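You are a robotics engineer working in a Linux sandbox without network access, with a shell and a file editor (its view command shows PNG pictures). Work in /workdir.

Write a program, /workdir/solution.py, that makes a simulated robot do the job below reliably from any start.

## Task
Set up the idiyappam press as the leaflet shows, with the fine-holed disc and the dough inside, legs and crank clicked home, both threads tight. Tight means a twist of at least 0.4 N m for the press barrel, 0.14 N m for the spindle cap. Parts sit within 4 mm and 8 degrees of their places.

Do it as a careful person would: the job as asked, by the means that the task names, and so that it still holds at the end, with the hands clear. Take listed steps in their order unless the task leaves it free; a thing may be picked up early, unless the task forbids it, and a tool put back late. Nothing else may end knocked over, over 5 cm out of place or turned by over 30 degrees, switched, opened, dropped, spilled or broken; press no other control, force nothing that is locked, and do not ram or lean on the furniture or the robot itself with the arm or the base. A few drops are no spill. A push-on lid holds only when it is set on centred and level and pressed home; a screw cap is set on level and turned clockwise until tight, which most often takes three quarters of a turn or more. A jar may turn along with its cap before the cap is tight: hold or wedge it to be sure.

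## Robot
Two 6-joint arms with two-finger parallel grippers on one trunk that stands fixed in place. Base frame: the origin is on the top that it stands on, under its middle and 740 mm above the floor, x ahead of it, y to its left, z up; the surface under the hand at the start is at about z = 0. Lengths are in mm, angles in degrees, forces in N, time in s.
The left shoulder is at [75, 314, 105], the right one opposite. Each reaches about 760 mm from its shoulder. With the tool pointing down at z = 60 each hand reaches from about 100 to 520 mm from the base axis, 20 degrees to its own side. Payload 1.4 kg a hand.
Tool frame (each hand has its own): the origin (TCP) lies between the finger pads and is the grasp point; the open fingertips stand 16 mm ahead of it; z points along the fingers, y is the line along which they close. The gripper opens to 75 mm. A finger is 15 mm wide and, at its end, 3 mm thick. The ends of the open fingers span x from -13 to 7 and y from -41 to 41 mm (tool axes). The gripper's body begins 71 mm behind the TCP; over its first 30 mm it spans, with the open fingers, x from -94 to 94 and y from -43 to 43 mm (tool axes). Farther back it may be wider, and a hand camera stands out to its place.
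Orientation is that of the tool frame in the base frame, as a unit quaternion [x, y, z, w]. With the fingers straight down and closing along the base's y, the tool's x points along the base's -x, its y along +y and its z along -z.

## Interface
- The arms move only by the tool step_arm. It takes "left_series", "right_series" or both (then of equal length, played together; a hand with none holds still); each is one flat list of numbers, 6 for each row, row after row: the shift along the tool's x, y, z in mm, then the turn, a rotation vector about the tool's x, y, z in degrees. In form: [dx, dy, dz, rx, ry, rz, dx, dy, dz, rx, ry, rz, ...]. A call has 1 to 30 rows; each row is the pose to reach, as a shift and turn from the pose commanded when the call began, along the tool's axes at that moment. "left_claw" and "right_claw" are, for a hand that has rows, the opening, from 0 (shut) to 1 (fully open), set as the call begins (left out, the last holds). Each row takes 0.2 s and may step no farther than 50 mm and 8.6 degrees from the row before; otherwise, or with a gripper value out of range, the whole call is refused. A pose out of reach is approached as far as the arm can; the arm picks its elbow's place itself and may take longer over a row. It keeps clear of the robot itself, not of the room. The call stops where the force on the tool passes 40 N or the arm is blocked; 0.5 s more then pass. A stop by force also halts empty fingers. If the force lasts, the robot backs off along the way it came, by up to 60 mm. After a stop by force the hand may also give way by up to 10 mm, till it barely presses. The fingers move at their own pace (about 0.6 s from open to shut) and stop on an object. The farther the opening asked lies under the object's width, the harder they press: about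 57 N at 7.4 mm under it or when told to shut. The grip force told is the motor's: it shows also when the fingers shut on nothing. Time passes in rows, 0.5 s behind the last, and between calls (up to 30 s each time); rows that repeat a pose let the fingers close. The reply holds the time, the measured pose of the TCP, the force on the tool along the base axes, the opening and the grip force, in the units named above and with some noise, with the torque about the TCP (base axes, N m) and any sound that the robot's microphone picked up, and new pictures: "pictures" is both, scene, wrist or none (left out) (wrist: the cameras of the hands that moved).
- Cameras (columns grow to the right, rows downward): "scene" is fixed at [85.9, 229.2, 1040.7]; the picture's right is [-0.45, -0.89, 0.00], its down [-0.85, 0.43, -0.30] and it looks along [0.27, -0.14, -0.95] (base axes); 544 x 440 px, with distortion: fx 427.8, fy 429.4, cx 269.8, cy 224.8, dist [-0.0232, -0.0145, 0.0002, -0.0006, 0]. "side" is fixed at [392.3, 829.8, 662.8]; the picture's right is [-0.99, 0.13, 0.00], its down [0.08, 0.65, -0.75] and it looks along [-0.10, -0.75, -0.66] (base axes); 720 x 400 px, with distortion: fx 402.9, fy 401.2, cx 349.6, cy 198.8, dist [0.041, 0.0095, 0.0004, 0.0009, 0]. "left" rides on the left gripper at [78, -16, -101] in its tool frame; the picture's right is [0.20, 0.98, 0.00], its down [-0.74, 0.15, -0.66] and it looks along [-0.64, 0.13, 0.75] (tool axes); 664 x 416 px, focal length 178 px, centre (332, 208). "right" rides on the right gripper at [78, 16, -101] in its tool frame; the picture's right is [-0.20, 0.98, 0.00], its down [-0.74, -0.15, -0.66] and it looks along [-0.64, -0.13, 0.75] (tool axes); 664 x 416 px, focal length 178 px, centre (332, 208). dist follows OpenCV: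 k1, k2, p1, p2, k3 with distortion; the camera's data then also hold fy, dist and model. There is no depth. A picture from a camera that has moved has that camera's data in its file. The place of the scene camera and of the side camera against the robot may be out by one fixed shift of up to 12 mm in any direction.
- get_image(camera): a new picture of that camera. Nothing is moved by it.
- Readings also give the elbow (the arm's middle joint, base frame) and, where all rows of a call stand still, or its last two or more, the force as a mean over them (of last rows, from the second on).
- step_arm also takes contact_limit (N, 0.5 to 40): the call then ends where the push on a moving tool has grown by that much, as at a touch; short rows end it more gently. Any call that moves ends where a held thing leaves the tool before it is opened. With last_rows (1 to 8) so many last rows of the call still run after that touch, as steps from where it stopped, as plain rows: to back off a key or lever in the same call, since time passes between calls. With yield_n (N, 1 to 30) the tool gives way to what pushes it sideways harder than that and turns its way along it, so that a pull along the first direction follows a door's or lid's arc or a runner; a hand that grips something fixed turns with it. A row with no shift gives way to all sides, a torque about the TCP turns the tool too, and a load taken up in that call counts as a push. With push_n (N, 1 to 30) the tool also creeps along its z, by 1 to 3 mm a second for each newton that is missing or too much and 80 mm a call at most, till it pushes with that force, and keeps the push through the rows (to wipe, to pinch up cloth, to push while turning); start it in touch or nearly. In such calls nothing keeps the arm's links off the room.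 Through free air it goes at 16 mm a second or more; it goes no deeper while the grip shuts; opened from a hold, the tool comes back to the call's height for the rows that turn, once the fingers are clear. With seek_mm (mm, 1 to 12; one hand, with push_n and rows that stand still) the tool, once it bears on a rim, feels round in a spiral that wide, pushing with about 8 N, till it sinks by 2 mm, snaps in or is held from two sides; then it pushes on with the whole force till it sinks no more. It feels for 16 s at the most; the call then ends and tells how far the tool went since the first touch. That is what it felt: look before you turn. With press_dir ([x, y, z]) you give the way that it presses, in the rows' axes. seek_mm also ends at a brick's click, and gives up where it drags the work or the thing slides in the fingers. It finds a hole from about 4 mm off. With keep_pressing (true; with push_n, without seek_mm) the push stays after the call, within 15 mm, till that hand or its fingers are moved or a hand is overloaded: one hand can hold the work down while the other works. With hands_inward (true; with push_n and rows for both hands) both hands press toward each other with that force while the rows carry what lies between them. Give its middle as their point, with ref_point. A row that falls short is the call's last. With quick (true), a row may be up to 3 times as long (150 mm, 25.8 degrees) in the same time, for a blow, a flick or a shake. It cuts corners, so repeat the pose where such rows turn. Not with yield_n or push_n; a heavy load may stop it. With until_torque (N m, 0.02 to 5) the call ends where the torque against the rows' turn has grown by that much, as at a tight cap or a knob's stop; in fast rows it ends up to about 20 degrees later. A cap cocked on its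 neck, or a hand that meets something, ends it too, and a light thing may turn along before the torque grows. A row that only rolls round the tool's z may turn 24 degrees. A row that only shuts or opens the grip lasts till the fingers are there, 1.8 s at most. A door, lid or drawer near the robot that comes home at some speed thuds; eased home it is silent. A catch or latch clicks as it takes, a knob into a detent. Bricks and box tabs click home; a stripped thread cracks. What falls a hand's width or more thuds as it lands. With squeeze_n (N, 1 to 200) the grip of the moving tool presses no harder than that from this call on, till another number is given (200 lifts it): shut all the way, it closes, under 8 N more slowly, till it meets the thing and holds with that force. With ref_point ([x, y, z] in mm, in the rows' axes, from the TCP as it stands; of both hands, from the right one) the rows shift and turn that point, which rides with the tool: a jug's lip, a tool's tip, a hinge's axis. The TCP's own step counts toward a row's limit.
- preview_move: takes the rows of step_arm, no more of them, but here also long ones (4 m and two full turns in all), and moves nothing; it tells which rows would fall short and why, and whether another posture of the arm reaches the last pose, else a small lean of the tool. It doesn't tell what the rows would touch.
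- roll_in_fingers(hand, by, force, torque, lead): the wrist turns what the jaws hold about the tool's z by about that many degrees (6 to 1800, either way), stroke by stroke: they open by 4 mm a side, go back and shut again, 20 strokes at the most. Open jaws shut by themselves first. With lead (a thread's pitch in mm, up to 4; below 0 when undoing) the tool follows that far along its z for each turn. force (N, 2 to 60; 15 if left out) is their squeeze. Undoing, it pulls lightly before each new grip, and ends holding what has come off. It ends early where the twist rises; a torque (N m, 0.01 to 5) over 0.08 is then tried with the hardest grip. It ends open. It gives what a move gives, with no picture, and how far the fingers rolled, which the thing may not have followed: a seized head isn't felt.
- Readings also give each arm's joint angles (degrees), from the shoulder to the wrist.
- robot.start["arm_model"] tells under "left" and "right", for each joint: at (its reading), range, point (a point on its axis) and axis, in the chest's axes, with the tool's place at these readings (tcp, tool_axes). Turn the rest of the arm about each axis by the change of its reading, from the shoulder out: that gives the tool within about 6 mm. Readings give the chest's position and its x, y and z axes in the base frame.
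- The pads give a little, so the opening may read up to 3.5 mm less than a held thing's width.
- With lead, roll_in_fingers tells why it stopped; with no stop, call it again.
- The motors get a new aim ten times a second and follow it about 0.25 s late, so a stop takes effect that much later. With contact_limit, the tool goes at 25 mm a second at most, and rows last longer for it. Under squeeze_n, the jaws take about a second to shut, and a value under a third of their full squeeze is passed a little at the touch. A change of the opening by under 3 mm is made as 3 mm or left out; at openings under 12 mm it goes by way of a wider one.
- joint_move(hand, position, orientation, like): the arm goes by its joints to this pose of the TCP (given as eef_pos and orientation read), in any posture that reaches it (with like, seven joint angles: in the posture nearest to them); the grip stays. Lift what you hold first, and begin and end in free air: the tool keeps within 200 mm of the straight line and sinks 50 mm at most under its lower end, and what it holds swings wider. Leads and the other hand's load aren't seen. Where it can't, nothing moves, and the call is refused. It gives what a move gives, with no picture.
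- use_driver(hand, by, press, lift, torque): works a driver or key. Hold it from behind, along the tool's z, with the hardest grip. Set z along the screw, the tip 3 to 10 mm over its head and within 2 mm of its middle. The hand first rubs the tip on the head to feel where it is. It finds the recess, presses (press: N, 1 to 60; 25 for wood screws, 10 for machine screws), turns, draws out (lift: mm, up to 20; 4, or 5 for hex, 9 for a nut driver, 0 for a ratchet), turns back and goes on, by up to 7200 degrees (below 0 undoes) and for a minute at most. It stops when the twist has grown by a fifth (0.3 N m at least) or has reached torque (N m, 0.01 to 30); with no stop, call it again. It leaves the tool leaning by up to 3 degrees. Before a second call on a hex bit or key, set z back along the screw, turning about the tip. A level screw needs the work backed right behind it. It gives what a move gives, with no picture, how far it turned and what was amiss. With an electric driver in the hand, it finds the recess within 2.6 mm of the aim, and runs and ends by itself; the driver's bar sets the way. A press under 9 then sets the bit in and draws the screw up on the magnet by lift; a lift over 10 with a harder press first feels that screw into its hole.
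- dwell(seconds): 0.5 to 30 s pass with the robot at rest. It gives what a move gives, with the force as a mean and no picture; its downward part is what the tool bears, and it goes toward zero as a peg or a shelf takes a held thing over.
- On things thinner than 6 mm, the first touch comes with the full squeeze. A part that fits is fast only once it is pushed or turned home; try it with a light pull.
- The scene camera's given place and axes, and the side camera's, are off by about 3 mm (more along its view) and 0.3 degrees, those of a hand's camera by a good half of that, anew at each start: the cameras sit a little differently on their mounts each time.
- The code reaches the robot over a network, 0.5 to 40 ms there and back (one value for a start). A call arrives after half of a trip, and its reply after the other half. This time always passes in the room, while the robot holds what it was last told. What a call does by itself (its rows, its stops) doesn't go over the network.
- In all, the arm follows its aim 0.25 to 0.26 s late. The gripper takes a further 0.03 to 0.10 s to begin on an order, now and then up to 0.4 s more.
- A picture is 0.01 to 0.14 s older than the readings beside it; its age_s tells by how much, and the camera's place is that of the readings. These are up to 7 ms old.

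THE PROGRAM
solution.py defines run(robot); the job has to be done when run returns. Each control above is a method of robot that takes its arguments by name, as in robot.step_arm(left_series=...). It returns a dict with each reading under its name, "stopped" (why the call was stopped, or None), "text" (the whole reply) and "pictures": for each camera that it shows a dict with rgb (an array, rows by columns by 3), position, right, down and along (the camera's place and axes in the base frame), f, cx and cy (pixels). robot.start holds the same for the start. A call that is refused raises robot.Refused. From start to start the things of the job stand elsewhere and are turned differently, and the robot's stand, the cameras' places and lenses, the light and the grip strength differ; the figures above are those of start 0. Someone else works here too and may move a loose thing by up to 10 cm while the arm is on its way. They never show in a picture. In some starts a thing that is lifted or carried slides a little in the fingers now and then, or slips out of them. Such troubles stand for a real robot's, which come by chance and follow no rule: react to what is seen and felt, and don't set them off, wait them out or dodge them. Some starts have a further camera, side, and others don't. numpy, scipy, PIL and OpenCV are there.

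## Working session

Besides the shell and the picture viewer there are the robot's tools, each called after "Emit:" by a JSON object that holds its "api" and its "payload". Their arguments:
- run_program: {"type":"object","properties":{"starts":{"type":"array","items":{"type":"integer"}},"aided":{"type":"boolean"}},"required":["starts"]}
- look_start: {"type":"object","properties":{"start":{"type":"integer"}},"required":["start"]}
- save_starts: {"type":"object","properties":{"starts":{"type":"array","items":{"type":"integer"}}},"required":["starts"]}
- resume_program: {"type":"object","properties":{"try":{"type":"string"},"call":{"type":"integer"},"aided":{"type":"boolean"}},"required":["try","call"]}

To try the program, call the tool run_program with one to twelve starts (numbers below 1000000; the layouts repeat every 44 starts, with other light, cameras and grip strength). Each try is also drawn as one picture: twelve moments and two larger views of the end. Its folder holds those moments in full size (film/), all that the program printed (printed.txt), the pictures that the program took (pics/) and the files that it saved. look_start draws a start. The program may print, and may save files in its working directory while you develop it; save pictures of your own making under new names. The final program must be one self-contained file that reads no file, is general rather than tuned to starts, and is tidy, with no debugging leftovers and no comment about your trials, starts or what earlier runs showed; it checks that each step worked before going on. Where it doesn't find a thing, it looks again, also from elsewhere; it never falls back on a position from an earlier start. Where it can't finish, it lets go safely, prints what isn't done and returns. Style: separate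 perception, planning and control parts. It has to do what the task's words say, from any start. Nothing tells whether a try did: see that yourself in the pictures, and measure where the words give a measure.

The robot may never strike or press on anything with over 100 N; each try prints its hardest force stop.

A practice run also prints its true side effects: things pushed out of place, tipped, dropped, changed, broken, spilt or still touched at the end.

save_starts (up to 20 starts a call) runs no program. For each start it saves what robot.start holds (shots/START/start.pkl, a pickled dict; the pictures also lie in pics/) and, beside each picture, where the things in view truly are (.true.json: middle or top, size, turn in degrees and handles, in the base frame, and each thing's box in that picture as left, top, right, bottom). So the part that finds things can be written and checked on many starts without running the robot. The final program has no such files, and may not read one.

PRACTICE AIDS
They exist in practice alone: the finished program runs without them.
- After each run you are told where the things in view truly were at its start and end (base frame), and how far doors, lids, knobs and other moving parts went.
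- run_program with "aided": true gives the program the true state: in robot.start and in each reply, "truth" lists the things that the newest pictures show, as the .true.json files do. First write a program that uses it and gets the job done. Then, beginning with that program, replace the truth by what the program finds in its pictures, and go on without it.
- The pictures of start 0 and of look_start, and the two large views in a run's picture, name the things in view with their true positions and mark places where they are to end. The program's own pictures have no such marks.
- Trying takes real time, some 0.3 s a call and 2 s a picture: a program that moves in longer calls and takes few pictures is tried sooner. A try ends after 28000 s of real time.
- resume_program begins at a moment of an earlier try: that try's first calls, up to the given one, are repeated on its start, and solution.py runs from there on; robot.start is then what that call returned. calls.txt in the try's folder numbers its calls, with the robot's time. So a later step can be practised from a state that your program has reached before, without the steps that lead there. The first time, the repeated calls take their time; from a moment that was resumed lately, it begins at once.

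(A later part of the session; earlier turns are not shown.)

```bash
cd /workdir; cat src/s50_bench.py; cat src/s40_search.py
```

```text
# ======================================================================================
# Perception: what is known of the table, and keeping it up to date
# ======================================================================================

class Setback(Exception):
    """Something did not go as meant; the step has to be looked at and tried again."""


KIT = {"bracket": (1, 4), "dish": (1, 4), "barrel": (1, 4), "cap": (1, 4), "disc": (3, 14),
       "piston": (1, 4), "dough": (1, 4), "crank": (1, 4), "leg": (3, 7)}    # number, foot height on a tray
HOSTS = {"leg": "board", "dish": "board", "bracket": "board", "disc": "bracket", "barrel": "bracket",
         "dough": "barrel", "piston": "barrel", "cap": "barrel", "crank": "cap"}    # in the leaflet's order
TRAY_FLOOR, BOARD_TOP = 4.0, 20.0
PRESS_PLAY = (1.5, 1.5, 0, 0, 0, 2)    # how far the press may shift and turn between two pictures
FOUND = 0.4                # match over several views from which a thing counts as found
SEEN = 0.3                 # match in one view from which a thing counts as still there
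GLIMPSED = 0.17            # the same for a thing that is half hidden
FINE_HOLES = 0.26          # coarseness below which a disc is the fine-holed one


class Bench:
    """The trays, the press as far as it is built (the board first), and the loose parts."""

    def __init__(self, scene):
        scene.rig.learn_table([scene], grid(WORK_AREA, 20.0))
        quality, board = best_first(standing([scene], "board", grid(WORK_AREA, 4.0), [], 3))[0]
        if quality < FOUND:
            raise Setback("the board is not in sight")
        board.pose = upright(board.place, wrap(yaw_of(board.pose) + 90, 120) - 90)
        self.trays, self.press, self.loose, self.spares = find_trays([scene]), [board], [], []
        self.holes = sorted(LEG_SPOTS, key=lambda spot: -apply(board.pose, spot)[0])
        self.first_scene = scene
        self.stands = []                   # the wooden blocks on which the legs and the discs are laid out
        self.doubted = set()               # things that were once thought to have been moved
        self.misses = []                   # poses in which the fingers shut on nothing
        fit([scene], self.things, [on_table(thing, 5, 2) for thing in self.things], (3, 2), [scene.rig])

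    @property
    def board(self):
        return self.press[0]

    @property
    def things(self):
        return self.trays + self.press + self.loose + self.spares

    def fitted(self, kind):
        return [thing for thing in self.press if thing.kind == kind]

    def without(self, *things):
        return [thing for thing in self.things if thing not in things]

    def on_board(self, thing):
        return norm((thing.place - self.board.place)[:2]) < 80

    def on_stand(self, thing):
        return thing.place[2] > TRAY_FLOOR + 6 and any(norm((thing.place - stand.place)[:2]) < 10
                                                      for stand in self.stands)

    def extent(self, border):
        points = np.vstack([thing.skin()[:, :2] for thing in (*self.trays, self.board)])
        return np.array([points.min(0) - border, points.max(0) + border])

    def goal(self, kind):
        """The pose that the next part of a kind is to have; of the legs, the farthest goes first."""
        place = self.fitted(HOSTS[kind])[0].place
        if kind == "leg":
            place = next(hole for hole in apply(self.board.pose, self.holes)
                         if all(norm(leg.place - hole) > LEG_CIRCLE for leg in self.fitted(kind)))
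        return upright((*place[:2], HANDLING[kind].home), yaw_of(self.board.pose) + 13 * (kind == "barrel"))

    def seat_of(self, part):
        """The pose of a part when it has been let go in its place."""
        how = HANDLING[part.kind]
        height = how.let_go if part.kind in THREADS else how.home
        return upright((*self.goal(part.kind)[:2, 3], height), yaw_of(part.pose))

    def seated(self, kind):
        """A part of a kind as it would sit if it had fallen into its place."""
        return Thing(kind, self.seat_of(Thing(kind, self.board.pose)))

    def obstacles(self, *left_out):
        """All that stands on the table; a missing part may be sitting in the press."""
        unseen = [self.seated(kind) for kind, host in HOSTS.items() if self.missing(kind) and self.fitted(host)]
        return self.without(*left_out) + self.stands + unseen

    def seat(self, part):
        part.pose = self.seat_of(part)
        self.loose = [thing for thing in self.loose if thing is not part]
        self.press.append(part)

    # ---- the whole table, from many views ----

    def calibrate(self, rig, views, scene):
        """Finds a first estimate of an arm's errors from the outlines of the trays and the board."""
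        table = grid(WORK_AREA, 20.0)
        rig.learn_table(views, table[sample(scene.map("pale"), scene.project(table)) > 128])
        marks = self.trays + [self.board]

        def trial(guess):
            rig.errors = guess.copy()
            for view in views:
                view.jitter[:] = 0
                view.update()
            fit(views, marks, [], (60, 45, 30, 20, 12), [rig], jitter=0.3)
            fit(views, marks, [], (8, 5, 3), [rig], jitter=1.0)
            return np.median([match(views, mark) for mark in marks])

        tried = []
        for guess in [np.zeros(18), *np.random.default_rng(0).normal(size=(10, 18)) * rig.spread * 0.7]:
            tried.append((trial(guess), guess))
            if tried[-1][0] > FOUND + 0.1:
                return
        if trial(best_first(tried)[0][1]) < FOUND:
            raise Setback("a hand's pictures do not agree with the scene camera's")

    def find_trays_again(self, views):
        """Searches for the trays anew, unless the views bear both out."""
        if min(match(views, tray, self.things) for tray in self.trays) < FOUND:
            self.trays = find_trays(views)

    def adjust(self, views, reaches, rigs=()):
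        """Fits all things, and the errors of some rigs, to all views at once."""
        freedoms = [on_table(thing, 4, 2) for thing in self.without(*self.press)]
        fit(views, self.things, freedoms + [Freedom(self.press, (4, 4, 0, 0, 0, 2))], reaches, rigs,
            jitter=1.0 if rigs else 2.0)

    def missing(self, kind):
        return KIT[kind][0] - sum(thing.kind == kind for thing in self.things)

    def floors(self, step):
        """Places where a stray part may be: on the table, on the trays, on the board."""
        places = grid(self.extent(100), step)
        for thing, height in zip((*self.trays, self.board), (TRAY_FLOOR, TRAY_FLOOR, BOARD_TOP)):
            hull = thing.shape.solids[0].hull
            local = apply(inverse(thing.pose), places) * (1, 1, 0) + hull.centre * UP
            places[hull.distance(local) < 0, 2] = height
        return [places[places[:, 2] == height] for height in (0, TRAY_FLOOR, BOARD_TOP)]

    def bare_spots(self):
        """Places on the table itself in the middle, where they are in plain sight."""
        spots, (left, right) = self.floors(30.0)[0], self.trays
        low, high = (WORK_AREA[0, 0], right.place[1]), (self.extent(0)[1, 0], left.place[1])
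        return spots[((spots[:, :2] > low) & (spots[:, :2] < high)).all(1)]

    def note_stands(self):
        """Takes it that each leg and each disc lies on a stand, set square on its tray."""
        for thing in self.things:
            if f"{thing.kind} stand" in SHAPES:
                tray = min(self.trays, key=lambda tray: norm(tray.place - thing.place))
                self.stands.append(Thing(f"{thing.kind} stand", upright(thing.place * (1, 1, 0), yaw_of(tray.pose))))

    def find_kit(self, views, floors=(), doubt=0.0):
        """Searches for the missing parts: as they are laid out and, on some floors, as dropped."""
        for kind in filter(self.missing, KIT):
            count, trays = self.missing(kind) + 2, grid(self.extent(20), 4.0) + KIT[kind][1] * UP
            found = standing(views, kind, trays, self.things, count)
            found += [(quality - doubt, thing) for places in floors
                      for quality, thing in dropped(views, kind, places, self.things, count)]
            for quality, thing in best_first(found):
                if (quality > FOUND and self.missing(kind)
                        and not any(map(thing.overlaps, self.loose + self.spares))):
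                    coarse = kind == "disc" and coarseness(views, thing, self.things) > FINE_HOLES
                    (self.spares if coarse else self.loose).append(thing)

    def take_stock(self, views, scene):
        """Checks everything against new views, and searches for what is no longer where it was."""
        fit(views, self.things, [], (6, 4), jitter=2.0)
        self.find_trays_again(views)
        self.adjust(views, (3, 2))
        if match(views, self.board, self.things) < SEEN:
            found = standing(views, "board", grid(around(self.board.place, 130), 4.0), [], 3)
            self.find_press(views, best_first(found)[0][1].place, range(-180, 180, 10))
        gone = [thing for thing in self.things if match(views, thing, self.things) < FOUND]
        self.loose = [thing for thing in self.loose if thing not in gone]
        self.spares = [thing for thing in self.spares if thing not in gone]
        floors = self.floors(4.0)
        self.find_kit(views, [changed(self.first_scene, scene, places) for places in floors], 0.08)
        self.find_kit(views, floors, 0.18)
        self.adjust(views, (2, 1.5))

    # ---- close up, from one view ----

    def sight(self, view, subjects, spread, held=()):
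        """Refits some things and, by what stands around, the view; tells how well they match."""
        landmarks = [thing for thing in self.without(*subjects, *held)
                     if thing.kind == "tray" or norm((thing.place - view.eye)[:2]) < 300]

        def trial(reaches):
            fit([view], subjects + landmarks, [Freedom(subjects, spread)], reaches, others=held, jitter=3.0)
            return max(match([view], thing, [*self.things, *held]) for thing in subjects)

        return best_fit([view], subjects, trial, ((4, 2.5, 1.5), (8, 5, 3, 1.5)), enough=0.45)

    def sight_part(self, view, part):
        if self.sight(view, [part], (2, 2, 0.3, 0, 0, 3 * (part.fallen or part.shape.period > 0))) < SEEN:
            raise Setback(f"the {part.kind} is not where it was")

    def sight_press(self, view, held=()):
        if self.sight(view, self.press, PRESS_PLAY, held) < SEEN:
            raise Setback("the press is not where it was")

    def sight_neighbours(self, view, part):
        """Checks that nothing in plain sight near a part has been moved."""
        for thing in set(self.loose + self.spares) - self.doubted - {part}:
            if (norm(thing.place - part.place) < 200 and view.visible(thing.skin(), self.without(thing)).all()
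                    and match([view], thing, self.things) < GLIMPSED):
                self.doubted.add(thing)
                raise Setback(f"the {thing.kind} has been moved")

    def find_press(self, views, centre, turns):
        """Fits the press anew about a centre, from several guesses of how far it has turned."""
        def trial(turn):
            motion = upright((*centre[:2], 0), turn) @ pose(-self.board.place * (1, 1, 0))
            for thing in self.press:
                thing.pose = motion @ thing.pose
            fit(views, self.press, [Freedom(self.press, (3, 3, 0, 0, 0, 4))], (6, 4, 2.5))
            return sum(match(views, thing, self.things) for thing in self.press)

        best_fit(views, self.press, trial, turns)

    def sight_fitted(self, view, part, turns=(0,)):
        """Refits a part that sits in the press, and tells how well it matches."""
        flat = part.kind == "dish"
        spread = (2, 2, 0, 0, 0, 0) if flat else (2, 2, 2, 2, 2, 4 * bool(part.shape.period))
        shifts = [np.zeros(3)] + flat * [polar(4, angle) for angle in range(0, 360, 60)]

        def trial(start):
            part.pose = part.pose @ upright(*start)
            fit([view], [part], [Freedom([part], spread)], (4, 2.5, 1.5), others=self.press)
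            return match([view], part, self.press)

        return best_fit([view], [part], trial, itertools.product(shifts, turns))

    def confirm(self, view, part):
        """Checks the part that was seated last; one that has not clicked must show in its place."""
        self.press.remove(part)
        self.sight(view, self.press, PRESS_PLAY, [part])
        seen = Thing(part.kind, self.seat_of(part))
        quality = self.sight_fitted(view, seen)
        off = norm((seen.place - self.seat_of(part)[:3, 3])[:2]) > 2.8
        if quality < (GLIMPSED if part.kind == "dough" else FOUND) and part.kind not in CLICKING:
            raise Setback(f"the {part.kind} does not show in its place")
        if off and part.kind == "dish":
            self.loose.append(seen)
            raise Setback("the dish sits off its place")
        self.seat(part)
        if quality > SEEN and not off:
            part.pose = upright((*seen.place[:2], part.place[2]), yaw_of(seen.pose))

    def find_inside(self, view, kind):
        """Tells whether a part has fallen into its place; one that has to click is still loose there."""
        part = self.seated(kind)
        turns = np.arange(0, part.shape.period or 1, 15)
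        if self.sight_fitted(view, part, turns) < (GLIMPSED if kind == "dough" else FOUND):
            return False
        if kind in CLICKING:
            part.pose = upright(part.place, yaw_of(part.pose))
            self.loose.append(part)
        else:
            self.seat(part)
            self.confirm(view, part)
        return True


def sight_held(view, kind, grip):
    """Fits a part in the fingers as it was taken, and as it may have slid or swung since.

    Gives for either the match and the part's pose in the tool's frame.
    """
    part = Thing("squeezed dough" if kind == "dough" else kind, grip)
    frame = upright(apply(view.tool, TIP), heading_of(view.tool))
    by_wall = np.array([0.8, 0.4, 0.5, 2.6, 1.5, 1.0]) * bool(HANDLING[kind].offset)

    def refit(sink, swing, spread, reach):
        part.pose = frame @ pose(-sink * UP, rot([0, swing, 0])) @ inverse(frame) @ view.tool @ grip
        fit([view], [part], [Freedom([part], spread + by_wall, frame)], (reach, 2, 1.5))
        return match([view], part), inverse(view.tool) @ part.pose

    slid = [refit(sink, swing, (1.2, 0.3, 1.5, 0.4, 2, 2.5), 4)
            for sink in (1, 4, 7, 11) for swing in (0, -5, 5, -11, 11)]
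    return refit(0, 0, (0.6, 0.3, 0.5, 0.4, 1, 0.5), 2.5), max(slid, key=lambda entry: entry[0])
# ======================================================================================
# Perception: searching the table for things
# ======================================================================================

WORK_AREA = np.array([(140.0, -620.0), (560.0, 640.0)])


def grid(area, step):
    (x0, y0), (x1, y1) = area
    return np.mgrid[x0:x1:step, y0:y1:step, 0:1].reshape(3, -1).T


def around(place, radius):
    return np.array([place[:2] - radius, place[:2] + radius])


def likeness(views, shape, slack, stance, places):
    """A quick measure of how well a shape shows when shifted to each of some places near together."""
    turn, places = stance[:3, :3], places + stance[:3, 3]
    frame = pose(places.mean(0), turn)
    sums, counts = np.zeros((2, 2, len(places)))
    for view in views:
        if not view.inside(view.project(frame[:3, 3]), -60):
            continue
        points, tangents, source = view.outline(shape, frame)
        if not len(points):
            continue
        keep = thinned(source, 48 // len(set(source)))
        points, tangents = points[keep] @ turn.T, tangents[keep] @ turn.T
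        normals = view.normals(points + frame[:3, 3], tangents)[1]
        directions = np.rint(bearing(normals.T) / 180 * View.DIRECTIONS).astype(int) % View.DIRECTIONS
        probes = [(0, view.edge_maps(slack), directions, points)]
        probes += [(1, view.map(solid.colour)[None], 0, solid.surface(8) @ turn.T)
                   for solid in shape.solids if solid.colour]
        for cue, maps, channels, offsets in probes:
            values, seen = view.look_up(maps, channels, places[:, None] + offsets)
            sums[cue] += values.mean(1)
            counts[cue] += seen.mean(1)
    edges, colours = sums / (counts + 0.3)
    return edges * (0.3 + 0.7 * colours)


def rim_contrast(views, stance, places):
    """A quick measure of how well a tray's rim parts dark from light at each of some places."""
    tray = SHAPES["tray"].solids[0]
    core, normal = tray.outline(20.0)
    rims = [apply(stance, core + normal * (tray.radius + out) + 6 * UP) for out in (-7, 7)]
    total = 0.0
    for view in views:
        (inner, _), (outer, seen) = (view.look_up(view.map("dark")[None], 0, places[:, None] + rim)
                                     for rim in rims)
        total += (inner * (1 - outer) * seen).mean(1)
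    return total


def scan(measure, stances, places, count):
    """The poses that are best by a measure, no two of them at the same spot."""
    if not len(places):
        return []
    cells = np.unique((places[:, :2] - places[0, :2]) // 110 @ (1, 100), return_inverse=True)[1]
    scores = np.zeros((len(stances), len(places)))
    for (i, stance), cell in itertools.product(enumerate(stances), range(cells.max() + 1)):
        scores[i, cells == cell] = measure(stance, places[cells == cell])
    poses = []
    for _ in range(count):
        i, j = np.unravel_index(scores.argmax(), scores.shape)
        poses.append(shifted(stances[i], places[j]))
        scores[:, norm(places - places[j]) < 15] = 0
    return poses


def yaws(period, step):
    return [upright((0, 0, 0), yaw) for yaw in np.arange(0, period or 1, step)]


def vacant(places, things):
    """The places on which none of the things stands."""
    hulls = [item for thing in things for item in thing.hulls()]
    for (hull, frame), rise in itertools.product(hulls, (6, 12)):
        places = places[hull.distance(apply(inverse(frame), places + rise * UP)) > 3]
    return places


def changed(before, after, places):
    """The places near which two views of a fixed camera differ."""
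    old, new = (np.log(cv2.GaussianBlur(view.image, (0, 0), 0.8) + 10) for view in (before, after))
    share = cv2.blur((abs(new - old).max(-1) > 0.2).astype(np.float32), (9, 9))
    return places[sample(share, after.project(places + 6 * UP)) > 0.15]


def standing(views, kind, places, others, count):
    """Things of a kind that may stand upright at some places, with how well each matches."""
    shape, found = SHAPES[kind], []
    core, axis = shape.core()
    measure = functools.partial(likeness, views, core, 1)
    for spot in scan(measure, yaws(0, 1), vacant(places, others) - axis, count):
        poses = [turn_about(apply(spot, axis), rotvec(turn)) @ spot for turn in yaws(shape.period, 6)]
        thing = Thing(kind, max(poses, key=lambda p: likeness(views, shape, 1, p, np.zeros((1, 3)))[0]))
        fit(views, [thing], [on_table(thing, 4, 6)], (3, 2), others=others)
        found.append((match(views, thing, others), thing))
    return found


def lying(views, kind, places, others, count):
    """Things of a kind that may have fallen over at some places, with how well each matches."""
    fall, found = FALLS[kind], []
    stances = [resting(kind, yaw, fall.lean, roll) for yaw in range(0, 360, 12) for roll in fall.rolls]
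    measure = functools.partial(likeness, views, Thing(kind, stances[0]).shape, 2)
    for spot in scan(measure, stances, vacant(places, others), count):
        thing = Thing(kind, spot)
        fit(views, [thing], [on_table(thing, 6, 8)], (5, 3, 2), others=others)
        found.append((match(views, thing, others), thing))
    return found


def dropped(views, kind, places, others, count):
    """Things of a kind that may have landed at some places in any way, also aslant on an edge."""
    found = lying(views, kind, places, others, count + 2) if kind in FALLS else []
    if kind != "leg":
        found += standing(views, kind, places, others, count)
    for quality, level in found[:]:
        thing = Thing(kind, level.pose)
        freedom = Freedom([thing], (5, 5, 5, 10, 10, 6), pose(thing.skin().mean(0)))
        fit(views, [thing], [freedom], (8, 5, 3, 2), others=others)
        if match(views, thing, others) > quality + 0.1 and norm(rotvec(thing.pose @ inverse(level.pose))) > 3:
            found.append((match(views, thing, others), thing))
    faint = 0.14 * (kind == "leg")         # a lying leg mirrors what it lies on
    return [(quality + faint, thing) for quality, thing in found]


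def best_first(found):
    return sorted(found, key=lambda entry: -entry[0])


def find_trays(views):
    """The two trays, left one first."""
    places, trays = grid(WORK_AREA + [(90, 110), (-90, -110)], 10.0), []
    for _ in range(2):
        found = []
        for spot in scan(functools.partial(rim_contrast, views), yaws(180, 4), places, 2):
            tray = Thing("tray", spot)
            fit(views, [tray], [on_table(tray, 10, 5)], (5, 3, 2))
            found.append((match(views, tray), tray))
        trays.append(best_first(found)[0][1])
        places = places[norm(places - trays[-1].place) > 260]
    return sorted(trays, key=lambda tray: -tray.place[1])


def coarseness(views, disc, others):
    """How dark the darkest patch on a disc's face is: fine holes leave hardly any."""
    spots = np.mgrid[-26:26, -26:26, 4:5].reshape(3, -1).T
    face, points = norm(spots[:, :2]) < 20, apply(disc.pose, spots)
    depths = []
    for view in sorted(views, key=lambda view: norm(view.eye - disc.place) ** 2 / view.eye[2]):
        if len(depths) < 3 and view.visible(points[face], set(others) - {disc}).all():
            light = sample(view.image, view.project(points))[:, :2].mean(1)
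            light = cv2.GaussianBlur(light.reshape(52, 52), (0, 0), 1.0).ravel()[face]
            depths.append(1 - light.min() / np.median(light))
    return np.mean(depths) if depths else 1.0
```

```bash
cd /workdir; cat src/s20_models.py; cat src/s00_head.py
```

```text
# ======================================================================================
# Models of the things: convex solids in each thing's own frame, z up from its foot
# ======================================================================================

LEG_CIRCLE = 62.0
LEG_SPOTS = [polar(LEG_CIRCLE, angle) for angle in (90, 210, 330)]


class Hull:
    """A convex solid that hides what lies behind it and stands in the way."""

    def __init__(self, corners, grown=0.0):
        self.corners = np.asarray(corners, float)
        self.planes = np.unique(ConvexHull(self.corners).equations.round(3), axis=0)
        self.planes[:, 3] -= grown
        self.centre = (self.corners.min(0) + self.corners.max(0)) / 2
        self.radius = norm(self.corners - self.centre).max() + max(grown, 0.0)

    def hides(self, eye, points):
        rays = points - eye
        along = ((self.centre - eye) @ rays.T / (rays ** 2).sum(1)).clip(0, 1)
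        hidden = norm(eye + along[:, None] * rays - self.centre) < self.radius
        if hidden.any():
            slope = rays[hidden] @ self.planes[:, :3].T
            slope[slope == 0] = 1e-9
            cut = -(self.planes[:, :3] @ eye + self.planes[:, 3]) / slope
            enter = np.where(slope < 0, cut, 0).max(1)
            hidden[hidden] = enter < np.where(slope > 0, cut, 1).min(1).clip(max=1)
        return hidden

    def distance(self, points):
        """How far the points lie outside at the least; below zero inside."""
        return (points @ self.planes[:, :3].T + self.planes[:, 3]).max(-1)


class Cup(Hull):
    """A round solid with a bore, into which one can look from above."""

    def __init__(self, corners, grown, bore):
        super().__init__(corners, grown)
        self.bore, self.top = bore, self.corners[:, 2].max()

    def hides(self, eye, points):
        share = (eye[2] - self.top) / np.maximum(eye[2] - points[:, 2:], 1e-6)
        through = ((norm((eye + share * (points - eye))[:, :2]) < self.bore - 0.5)
                   & (norm(points[:, :2]) < self.bore) & (eye[2] > self.top))
        return super().hides(eye, points) & ~through


class Prism:
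    """A convex polygon (or a single point) rounded by a radius and drawn up from z0 to z1."""

    def __init__(self, radius, z0, z1, colour=None, corners=((0, 0),), foot_radius=None,
                 frame=np.eye(4), edges="top foot sides", bore=None):
        self.radius, self.z0, self.z1, self.colour = radius, z0, z1, colour
        self.foot_radius = foot_radius or radius
        self.frame, self.edges = frame, edges
        self.corners = np.array([(x, y, 0.0) for x, y, *_ in corners])
        core, normal = self.outline(max(radius / 4, 1.0), straights=False)
        rims = apply(frame, np.vstack(self.rims(core, normal)))
        self.hull = Cup(rims, -0.4, bore) if bore else Hull(rims, -0.4)
        self.skin = self.skin_points(6.0, bore)

    def outline(self, step, straights=True):
        """Core points and outward normals round the outline, counterclockwise."""
        count, core, angles = len(self.corners), [], []
        for i, corner in enumerate(self.corners):
            ahead = self.corners[(i + 1) % count] - corner
            first = bearing(corner - self.corners[i - 1]) - 90
            sweep = (bearing(ahead) - 90 - first) % 360 or 360
            steps = max(int(np.radians(sweep) * self.radius / step), int(sweep / 24), 2)
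            core += [corner] * steps
            angles += list(first + sweep * np.arange(steps) / steps)
            steps = int(np.ceil(norm(ahead) / step)) if straights else int(count > 1)
            core += [corner + ahead * k / steps for k in range(steps)]
            angles += [first + sweep] * steps
        angles = np.radians(angles)
        return np.array(core), np.c_[np.cos(angles), np.sin(angles), 0 * angles]

    def rims(self, core, normal):
        return (core + normal * self.foot_radius + UP * self.z0,
                core + normal * self.radius + UP * self.z1)

    def skin_points(self, step, bore):
        """Points over the sides and the top."""
        foot, top = self.rims(*self.outline(step))
        middle = top.mean(0)
        rings = [foot + (top - foot) * share
                 for share in np.linspace(0, 1, 2 + int((self.z1 - self.z0) / step))]
        shares = [bore / self.radius] if bore else np.arange(0, 1, 2 * step / norm(top - middle).max())
        rings += [middle + (top[::2] - middle) * share for share in shares]
        return apply(self.frame, np.vstack(rings))

    def contour(self, eye, step):
        """Points and tangents of the outline as seen from an eye."""
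        eye = apply(inverse(self.frame), eye)
        core, normal = self.outline(step)
        foot, top = self.rims(core, normal)
        flare = (self.radius - self.foot_radius) / (self.z1 - self.z0)
        facing = ((eye - top) * (normal - flare * UP)).sum(1)
        tangent = np.cross(UP, normal)
        points, tangents = [np.zeros((0, 3))], [np.zeros((0, 3))]
        for name, rim, face_seen in (("top", top, eye[2] > self.z1), ("foot", foot, eye[2] < self.z0)):
            if name in self.edges:
                keep = (facing > 0) != face_seen
                if name == "top" and "crease" in self.edges:
                    keep |= facing > 0
                points.append(rim[keep])
                tangents.append(tangent[keep])
        if "sides" in self.edges:
            count = int((self.z1 - self.z0) / step)
            for i in np.flatnonzero((facing > 0) != (np.roll(facing, 1) > 0)):
                share = facing[i] / (facing[i] - facing[i - 1])
                between = normal[i] + share * (normal[i - 1] - normal[i])
                low, high = self.rims(core[i], between / norm(between))
                points.append(low + np.outer((np.arange(count) + 0.5) / max(count, 1), high - low))
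                tangents.append(np.tile((high - low) / norm(high - low), (count, 1)))
        return apply(self.frame, np.vstack(points)), np.vstack(tangents) @ self.frame[:3, :3].T

    def surface(self, count):
        """Points spread through the solid, which show its colour from any side."""
        core, normal = self.outline(max(self.radius / 3, 1.0))
        pick = np.linspace(0, len(core), count, endpoint=False).astype(int)
        spread = (np.arange(count) * 0.618) % 1
        rise = 0.15 + 0.8 * ((np.arange(count) * 0.382 + 0.3) % 1)
        middle = self.corners.mean(0)
        rim = core[pick] + normal[pick] * self.radius
        points = middle + (rim - middle) * (0.5 + 0.35 * spread[:, None])
        return apply(self.frame, points + np.outer(self.z0 + rise * (self.z1 - self.z0), UP))


@dataclass
class Shape:
    solids: list
    holes: list = field(default_factory=list)      # (x, y, z, radius) of circles seen from above
    period: float = 0.0                            # yaw after which it looks the same; 0 if round

    def contour(self, eye, step):
        """Points and tangents of the outline that an eye sees, and the feature each belongs to."""
        parts = [solid.contour(eye, step) for solid in self.solids]
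        for x, y, z, radius in self.holes:
            if eye[2] > z + 0.1 * np.hypot(eye[0] - x, eye[1] - y):
                count = max(int(2 * np.pi * radius / step), 20)
                angles = np.arange(count) * 2 * np.pi / count
                normal = np.c_[np.cos(angles), np.sin(angles), 0 * angles]
                parts.append((normal * radius + (x, y, z), np.cross(UP, normal)))
        source = np.repeat(np.arange(len(parts)), [len(points) for points, _ in parts])
        points, tangents = (np.vstack(arrays) for arrays in zip(*parts))
        seen = ~np.any([solid.hull.hides(eye, points) for solid in self.solids], axis=0)
        return points[seen], tangents[seen], source[seen]

    def core(self):
        """The part of the shape that is round about the axis of its first round solid."""
        round_ones = [s for s in self.solids if len(s.corners) == 1 and s.frame[2, 2] == 1]
        axis = round_ones[0].corners[0]
        return Shape([solid for solid in round_ones if norm(solid.corners[0] - axis) < 1],
                     [hole for hole in self.holes if norm(hole[:2] - axis[:2]) < 1]), axis


def box_corners(half_x, half_y):
    return [(half_x, half_y), (-half_x, half_y), (-half_x, -half_y), (half_x, -half_y)]


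SHAPES = {
    "tray": Shape([Prism(14.8, 1.8, 10.7, "dark", box_corners(135, 120))], period=180),
    "leg stand": Shape([Prism(2, 0, 20, corners=box_corners(24, 10))]),
    "disc stand": Shape([Prism(16, 0, 14)]),
    "board": Shape([Prism(81.8, 0.8, 20, "yellow")],
                   [(x, y, 20, 5.2) for x, y, _ in LEG_SPOTS], period=120),
    "leg": Shape([Prism(5, 0, 13.4, edges=""), Prism(9.1, 13.4, 23.5, "black", edges="sides foot"),
                  Prism(6.95, 23.5, 82.7, edges="sides top crease"),
                  Prism(2.4, 82.7, 93.8, foot_radius=4.8, edges="top")]),
    "lying leg": Shape([Prism(4, 0, 13.4, "pale", edges="sides"),
                        Prism(9.1, 13.4, 23.5, "black", edges="top foot sides crease"),
                        Prism(6.95, 23.5, 82.7, "pale", edges="sides"),
                        Prism(2.4, 82.7, 93.8, foot_radius=4.8, edges="top")]),
    "dish": Shape([Prism(49.3, 0, 18.8, "pale", foot_radius=44.5, edges="top crease", bore=48.5)],
                  [(0, 0, 18.9, 47.5)]),
    "bracket": Shape([Prism(12, 0, 4.5, "yellow", LEG_SPOTS, edges="top crease"),
                      Prism(29, 4.5, 21, "yellow", edges="top crease sides", bore=26)],
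                     [(x, y, 4.5, 4.8) for x, y, _ in LEG_SPOTS] + [(0, 0, 21, 26)], period=120),
    "disc": Shape([Prism(23.85, 0, 4, "yellow", edges="top crease")]),
    "barrel": Shape([Prism(24, 0, 78.7, "yellow", edges="top sides", bore=20.7),
                     Prism(7.3, 32, 65.5, "dark", frame=pose((0, 0, 52), rot([0, 90, 0])),
                           edges="top sides")], [(0, 0, 79.2, 20.7)], period=360),
    "dough": Shape([Prism(19.1, 3.5, 51, "pale")]),
    "squeezed dough": Shape([Prism(15.5, 3.5, 51, "pale", [(3.6, 0), (-3.6, 0)])]),
    "piston": Shape([Prism(20, 0, 8.5, "yellow", edges="top crease"),
                     Prism(6.3, 8.5, 23.2, "yellow", edges="top sides")]),
    "cap": Shape([Prism(29, 0, 14, "yellow", edges="top crease"),
                  Prism(10.6, 16, 24, "yellow", edges="foot sides"), Prism(5, 24, 54, edges="sides"),
                  Prism(8, 54, 57.5, edges="top foot"), Prism(4.2, 57.5, 69, edges="top sides")]),
    "crank": Shape([Prism(9.15, 12, 36, "red", [(56, 0)], edges="top sides"),
                    Prism(10.5, 0, 16, "pale", edges="top crease sides"),
                    Prism(5.5, 0, 3, None, [(10, 0), (56, 0)], edges="top")], period=360),
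}


@dataclass(eq=False)
class Thing:
    kind: str
    pose: np.ndarray

    @property
    def shape(self):
        return SHAPES["lying leg" if self.kind == "leg" and self.fallen else self.kind]

    @property
    def place(self):
        return self.pose[:3, 3].copy()

    @property
    def fallen(self):
        return lean_of(self.pose) > 45

    def hulls(self):
        if self.kind == "tray":
            return []
        return [(solid.hull, self.pose) for solid in self.shape.solids]

    def skin(self):
        if self.kind == "tray":
            solid = self.shape.solids[0]
            core, normal = solid.outline(6.0)
            return apply(self.pose, core + normal * (solid.radius - 3) + solid.z1 * UP)
        return apply(self.pose, np.vstack([solid.skin for solid in self.shape.solids]))

    def overlaps(self, other):
        """Whether the two would take up the same room."""
        return any((hull.distance(apply(inverse(frame), b.skin())) < 1).mean() > 0.15
                   for a, b in ((self, other), (other, self)) for hull, frame in a.hulls())


@dataclass(frozen=True)
class Handling:
    """How a part is gripped, and the heights of its foot over the table as it goes in."""

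    height: float              # of the tool's tip over the foot
    width: float               # between the shut fingers
    opening: float             # of the fingers as they come
    parting: float             # of the fingers as they leave
    mass: float                # kg
    entry: float               # where it first meets the press
    let_go: float              # where the fingers part
    home: float                # where it ends
    push: float = 0.0          # the most that it is pushed with
    squeeze: float = 200.0
    offset: float = 0.0        # of the grip from the axis
    flare: float = 0.0         # of the wall that is gripped


HANDLING = {
    "leg": Handling(68, 13, 40, 36, 0.10, 20, 7, 7, push=22),
    "dish": Handling(14, 2.0, 25, 14, 0.06, 101, 20, 20, push=3, offset=48, flare=9),
    "bracket": Handling(16, 57.3, 75, 75, 0.40, 101, 90, 90, push=8),
    "disc": Handling(1.5, 45.6, 62, 58, 0.05, 116, 118, 95),
    "barrel": Handling(72, 47, 68, 68, 0.30, 111, 105, 99, push=8),
    "dough": Handling(46, 31.5, 55, 48, 0.07, 179, 145, 99, squeeze=4),
    "piston": Handling(19, 12, 30, 20, 0.13, 179, 164, 153, push=6),
    "cap": Handling(11.5, 57.3, 75, 75, 0.20, 179, 175, 169, push=8),
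    "crank": Handling(13, 20.5, 42, 40, 0.06, 239, 227, 227, push=27),
}
CLICKING = ("leg", "crank")
THREADS = {"barrel": dict(twist=0.46, push=18.0), "cap": dict(twist=0.25, push=8.0)}


@dataclass(frozen=True)
class Fall:
    """How a part lies when it has fallen over, and how it is gripped to be stood up."""

    lean: float                # of its axis from upright
    rights_itself: float       # the lean at which it may be let go
    heights: tuple             # of grips along its axis; the first serves to stand it up
    grip: dict                 # what else differs from its usual handling
    rolls: tuple = (0,)        # about its axis, at which it rests


FALLS = {
    "leg": Fall(92, 0, (68, 50, 34), dict(opening=30, parting=34)),
    "barrel": Fall(90, 6, (72, 32, 14), dict(opening=64), (75, -75)),
    "dough": Fall(90, 10, (34, 20), dict(opening=52, parting=55)),
    "piston": Fall(133, 57, (4,), dict(width=39, opening=54, parting=62)),
    "cap": Fall(114, 30, (9,), dict(opening=72)),
    "crank": Fall(90, 12, (26,), dict(width=18, opening=34, offset=56), (90, -90)),
}


def resting(kind, yaw, lean, roll):
    """The pose of a leaning part that has its middle over the origin and rests at height zero."""
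    turn = Rotation.from_euler("ZYZ", (yaw, lean, roll), degrees=True).as_matrix()
    corners = np.vstack([solid.hull.corners for solid in SHAPES[kind].solids]) @ turn.T
    return pose(-np.r_[(corners.min(0) + corners.max(0))[:2] / 2, corners[:, 2].min()], turn)


def finger_hull(side, grown):
    """A shut finger in the tool frame, on the +y or the -y side."""
    corners = [(7, 16.5, 3), (-8, 16.5, 3), (11, -57, 30), (-62, -35, 20), (-92, -57, 30)]
    return Hull([(x, side * y, z) for x, z, thick in corners for y in (0, thick)], grown)


FINGERS = {(side, grown): finger_hull(side, grown) for side in (1, -1) for grown in (0, 2)}
PALM = [Hull([(x, y, z) for x in (-94, 11) for y in (-48, 48) for z in (-57, -88)], grown=2.0),
        Hull([polar(31, a, z) - (44, 0, 0) for a in range(0, 360, 30) for z in (-88, -215)])]
CAMERA_STALK = Hull([(x, y, z) for x, y, z in itertools.product((-20, 100), (-30, 30), (-84, -128))])
TIP = np.array([-1.0, 0.0, 10.0])          # the point of the tool that is set on a part's axis
TIP_DEPTH = 8.0                            # how far the fingers reach below it


def gripper_hulls(gap, grown=0):
    """The fingers and the palm in the tool frame."""
    return ([(FINGERS[side, grown], pose((0, side * gap / 2, 0))) for side in (1, -1)]
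            + [(hull, np.eye(4)) for hull in PALM])
"""Sets up an idiyappam press with a two-armed robot, following the leaflet.

Lengths are in mm, angles in degrees, forces in N; poses are 4x4 matrices in the base frame.
The file is laid out as geometry, models of the things, perception, planning, control, the job.
"""
import collections
import contextlib
import copy
import functools
import itertools
from dataclasses import dataclass, field, replace

import cv2
import numpy as np
from scipy.spatial import ConvexHull
from scipy.spatial.transform import Rotation
```

```bash
cd /workdir; cat tmp/r11.py; cat tmp/jb.py; cat dev/wrap.py; cat tmp/r14.py
```

```text
from jb import *
d='032_start187';R=calls(d)
for n in range(854,859): print(n,len(R[n][1].get('left_series',[]))//6,can(R[n][2],'left'),R[n][2]['left_eef_pos'],R[n][2]['left_contact_force'])
n,j,_=load(f'runs/{d}/step12.pkl');b=j.bench;arm=j.arms[0]
b.loose[0].pose=upright((161,84,0))
sp=Space.around(b);hulls=hand_hulls(40)
start=can(R[856][2],'left');end=arm.aim_for(rest_pose(arm))
c=route(arm,sp,hulls,start,end);print(np.array(c))
for a,e in zip([start,*c],c):
    for s in np.linspace(0,1,9):
        q=a+(e-a)*s;P,_,T=arm.rig.chain(q);print(q.round(0),T[:3,3].round(0),round(sp.clearance(T,hulls)),'elbow',P[2].round(0),'wrist',P[3].round(0))
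import sys;sys.path.insert(0,'/workdir/tools')
from dv import *
import core
class U(pickle.Unpickler):
    def find_class(s,mod,name):
        return getattr(core,name) if hasattr(core,name) and not mod.startswith(('numpy','collections','builtins')) else super().find_class(mod,name)
def load(f): return U(open(f,'rb')).load()
def calls(d):
    f=open(f'/workdir/runs/{d}/rec.pkl','rb');R={}
    while True:
        try: n,name,kw,r=pickle.load(f)
        except EOFError: return R
        R[n]=(name,kw,r)
def can(r,h):
    sg=1 if h=='right' else -1
    return (np.array(r[h+'_joint angles'])[[0,1,3,4,5,6]]-(0,0,90,0,90,0))*(sg,1,1,1,sg,sg)
# ---------------- development wrapper (never part of the final file) ----------------
import os, pickle, time, traceback, sys, json
np.set_printoptions(precision=1, suppress=True, linewidth=220)
NAMES={'round press board':'board','noodle dish':'dish','three-cornered bracket':'bracket','rice dough roll':'dough','brass piston':'piston','press leg':'leg','press barrel':'barrel','spindle cap':'cap','press crank':'crank','dark tray':'tray','fine-holed disc':'disc','slotted disc':'disc','star-holed disc':'disc'}
class D: n=0;truth=[];job=None;depth=0;clock=0;views=0;rec=None
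def say(*a):
    with open('out.txt','a') as f: print(f'{D.n:4d}','  '*D.depth,*[round(float(x),2) if isinstance(x,(float,np.floating)) else x for x in a],file=f)
def true_place(t):
    k=NAMES[t['name']];P=upright([*t['centre'][:2],t['foot_top_z'][0]],t['yaw'])
    return (P@pose([{'barrel':-21.5,'crank':-27}.get(k,0),-15.5*(k=='bracket'),0]))[:3,3]
def vs(th):
    c=[t for t in D.truth if NAMES.get(t['name'])==th.kind]
    if not c: return f'{th.kind}@{th.place}'
    t=min(c,key=lambda t:norm(true_place(t)-th.place))
    return f"{th.kind}@{th.place} err{th.place-true_place(t)} yaw{wrap(yaw_of(th.pose)-t['yaw'],th.shape.period or 1e-3):.1f} tilt {lean_of(th.pose):.1f}/{t.get('tilt')}"
class Proxy:
    def __init__(s,robot): s._r=robot;s.start=robot.start;s.Refused=robot.Refused
    def __getattr__(s,name):
        def f(**kw):
            D.n+=1
            try: r=getattr(s._r,name)(**kw)
            except s.Refused as e: say('REFUSED',name,e);raise
            if r.get('truth') and name=='get_image': D.truth=r['truth']
            D.clock=r.get('clock',D.clock)
            ex=[l for l in r['text'].split('\n') if not l.startswith(('left_','right_','chest','clock')) and 'joints allow' not in l]
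            if name!='get_image' and ex: say('>',ex)
            pickle.dump((D.n,name,kw,{k:v for k,v in r.items() if k not in('pictures','text')}),D.rec);D.rec.flush()
            return r
        return f
def hook(cls,name,before=None,after=None,nest=False):
    g=getattr(cls,name) if cls else globals()[name]
    def f(*a,**k):
        if before: before(*a,**k)
        D.depth+=nest
        try: r=g(*a,**k)
        finally: D.depth-=nest
        if after: after(r,*a,**k)
        return r
    setattr(cls,name,f) if cls else globals().__setitem__(name,f)
def snap(f,extra=None):
    j=D.job;r=j.body.robot;j.body.robot=None
    pickle.dump((D.n,j,extra),open(f,'wb'));j.body.robot=r
def saved_view(v,arm):
    j=D.job;os.makedirs('views',exist_ok=True)
    things=[(t.kind,t.pose) for t in j.bench.things] if j.bench else []
    pickle.dump(dict(n=D.n,arm=arm.name,links=arm.links(),trim=arm.trim,gap=arm.gap,mount=arm.rig.mount,errors=arm.rig.errors,tints=arm.rig.table_tints,things=things,press=[t in j.bench.press for t in j.bench.things] if j.bench else [],held=(j.bench.things.index(arm.held),arm.taken) if arm.held else None,truth=D.truth,f=v.focal,c=v.centre,dist=v.dist),open(f'views/{D.n}.pkl','wb'))
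hook(Arm,'view',after=saved_view)
hook(Arm,'approach',after=lambda r,a,T,p=TIP,*x,**k:say('approach z',apply(T,p)[2],'miss',apply(a.tool,p)-apply(T,p),rotvec(a.tool[:3,:3]@T[:3,:3].T),'F',a.force,'gap',a.gap))
hook(Arm,'press',after=lambda r,a,T,F,*x,**k:say('press',F,'hd',heading_of(T[-1]),'lag',wrap(heading_of(a.tool)-heading_of(T[-1])),'miss',apply(a.tool,TIP)-apply(T[-1],TIP),'z',(a.tool@a.grip)[2,3] if a.held else apply(a.tool,TIP)[2],'F',a.force,'M',a.torque[2],'gap',a.gap))
hook(Arm,'set_fingers',after=lambda r,a,g,*x,**k:say('fingers',g,'->',a.gap))
hook(Job,'travel',after=lambda r,j,a,T,*x,**k:say('travel',a.name,apply(T,TIP),round(heading_of(T)),round(tilt_of(T)),'gap',a.gap))
hook(Bench,'sight',after=lambda r,b,v,S,*x:say('sight_press' if S[0].kind=='board' else 'sight_part',r,vs(S[0]),*(('|',vs(S[-1])) if len(S)>1 else ()),'trim',v.jitter*10))
hook(Bench,'sight_fitted',after=lambda r,b,v,p,*x:say('sight_fitted',r,vs(p),'off',p.place-b.seat_of(p)[:3,3]))
hook(None,'sight_held',after=lambda r,v,k,g:say('sight_held',*[x for q,h in r for x in (q,(v.tool@h-v.tool@g)[:3,3],rotvec(v.tool@h@inverse(v.tool@g)))]))
def slide(r,j,a,*x):
    t=[t for t in D.truth if NAMES.get(t['name'])==a.held.kind];b=[t for t in D.truth if t['name']=='round press board']
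    if not t or not b: return
    t=min(t,key=lambda t:norm(true_place(t)-a.held.place));off=j.bench.board.place-true_place(b[0]);P=a.tool@a.taken
    mid=np.array((0,0,47*(a.held.kind=='leg')));e=rot([0,0,heading_of(a.tool)]).T@(true_place(t)+off+mid-apply(P,mid))
    G=a.tool@a.grip;say('TRUE-taken',e,'tilt',t['tilt'],lean_of(P),'TRUE-grip',rot([0,0,heading_of(a.tool)]).T@(true_place(t)+off+mid-apply(G,mid)),lean_of(G))
    if norm(e)>(7 if a.held.kind=='dish' else 4.5): print('SLID?',D.n,a.held.kind,e,t['tilt'])
hook(Job,'sight_both',after=slide)
hook(Job,'survey',after=lambda r,j:[say('found',vs(t)) for t in j.bench.things]+[say(a.name,a.rig.errors) for a in j.arms]+[say('cpu',time.process_time())])
def begin(j,kind):
    n=len(j.bench.press)-1+len(j.tight);say('=== STEP',n,kind,'clock',D.clock,'cpu',time.process_time())
    if not os.path.exists(f'step{n}.pkl'): snap(f'step{n}.pkl')
hook(Job,'fit_part',before=begin);hook(Job,'screw',before=begin)
hook(Job,'put_down',before=lambda j,a,e:say('PUT DOWN',e[:3,3],lean_of(e)))
def stock(j,c):
    D.before={id(t):t for t in j.bench.things};say('LOOK AGAIN',c)
def stocked(r,j,c):
    say('stock cpu',time.process_time(),'missing',{k:j.bench.missing(k) for k in KIT if j.bench.missing(k)})
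    for t in j.bench.things:
        if id(t) not in D.before or t.kind=='board': say('NEW',vs(t))
    for t in D.truth:
        if t.get('tilt',0)>5 and t['name'] in NAMES: say('TIPPED',t['name'],t['centre'],t['tilt'],t['foot_top_z']);print('TIPPED',D.n,t['name'],t['centre'],t['tilt'])
hook(Job,'look_again',before=stock,after=stocked)
hook(Bench,'take_stock',before=lambda b,V,S:pickle.dump((b,V,D.truth,S),open(f'stock{D.n}.pkl','wb')))
_init=Setback.__init__
def _setback(s,*a): Exception.__init__(s,*a);say('!!! SETBACK',*a)
Setback.__init__=_setback
_work=Job.work
def work(j):
    try: _work(j);say('END clock',D.clock,'cpu',time.process_time())
    except Exception: say(traceback.format_exc());snap('fail.pkl');raise
Job.work=work
_run,_Job=run,Job
def run(robot):
    D.rec=open('rec.pkl','wb');p=Proxy(robot)
    sys.modules['__main__'].__dict__.update({k:v for k,v in globals().items() if isinstance(v,type)})
    import types;m=types.ModuleType(Job.__module__);m.__dict__.update(globals());sys.modules[Job.__module__]=m
    init=Job.__init__
    def new(j,r):
        D.job=j
        if os.path.exists('/workdir/dev/resume.json') and 'scene' not in robot.start.get('pictures',{}):
            d,first=json.load(open('/workdir/dev/resume.json'))
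            D.n,old,_=pickle.load(open(f'/workdir/runs/{d}/step{first}.pkl','rb'));j.__dict__.update(old.__dict__);j.body.robot=r
        else: init(j,r)
    Job.__init__=new
    try: _run(p)
    finally: Job.__init__=init
import sys;sys.path.insert(0,'tmp')
from jb import *
for f in sys.argv[1:]:
    b,V,T,S=load(f);t0=time.time();b.take_stock(V,S)
    print(time.time()-t0,[(x.place,x in b.loose,round(coarseness(V,x,b.things),2)) for x in b.things if x.kind=='disc'])
```

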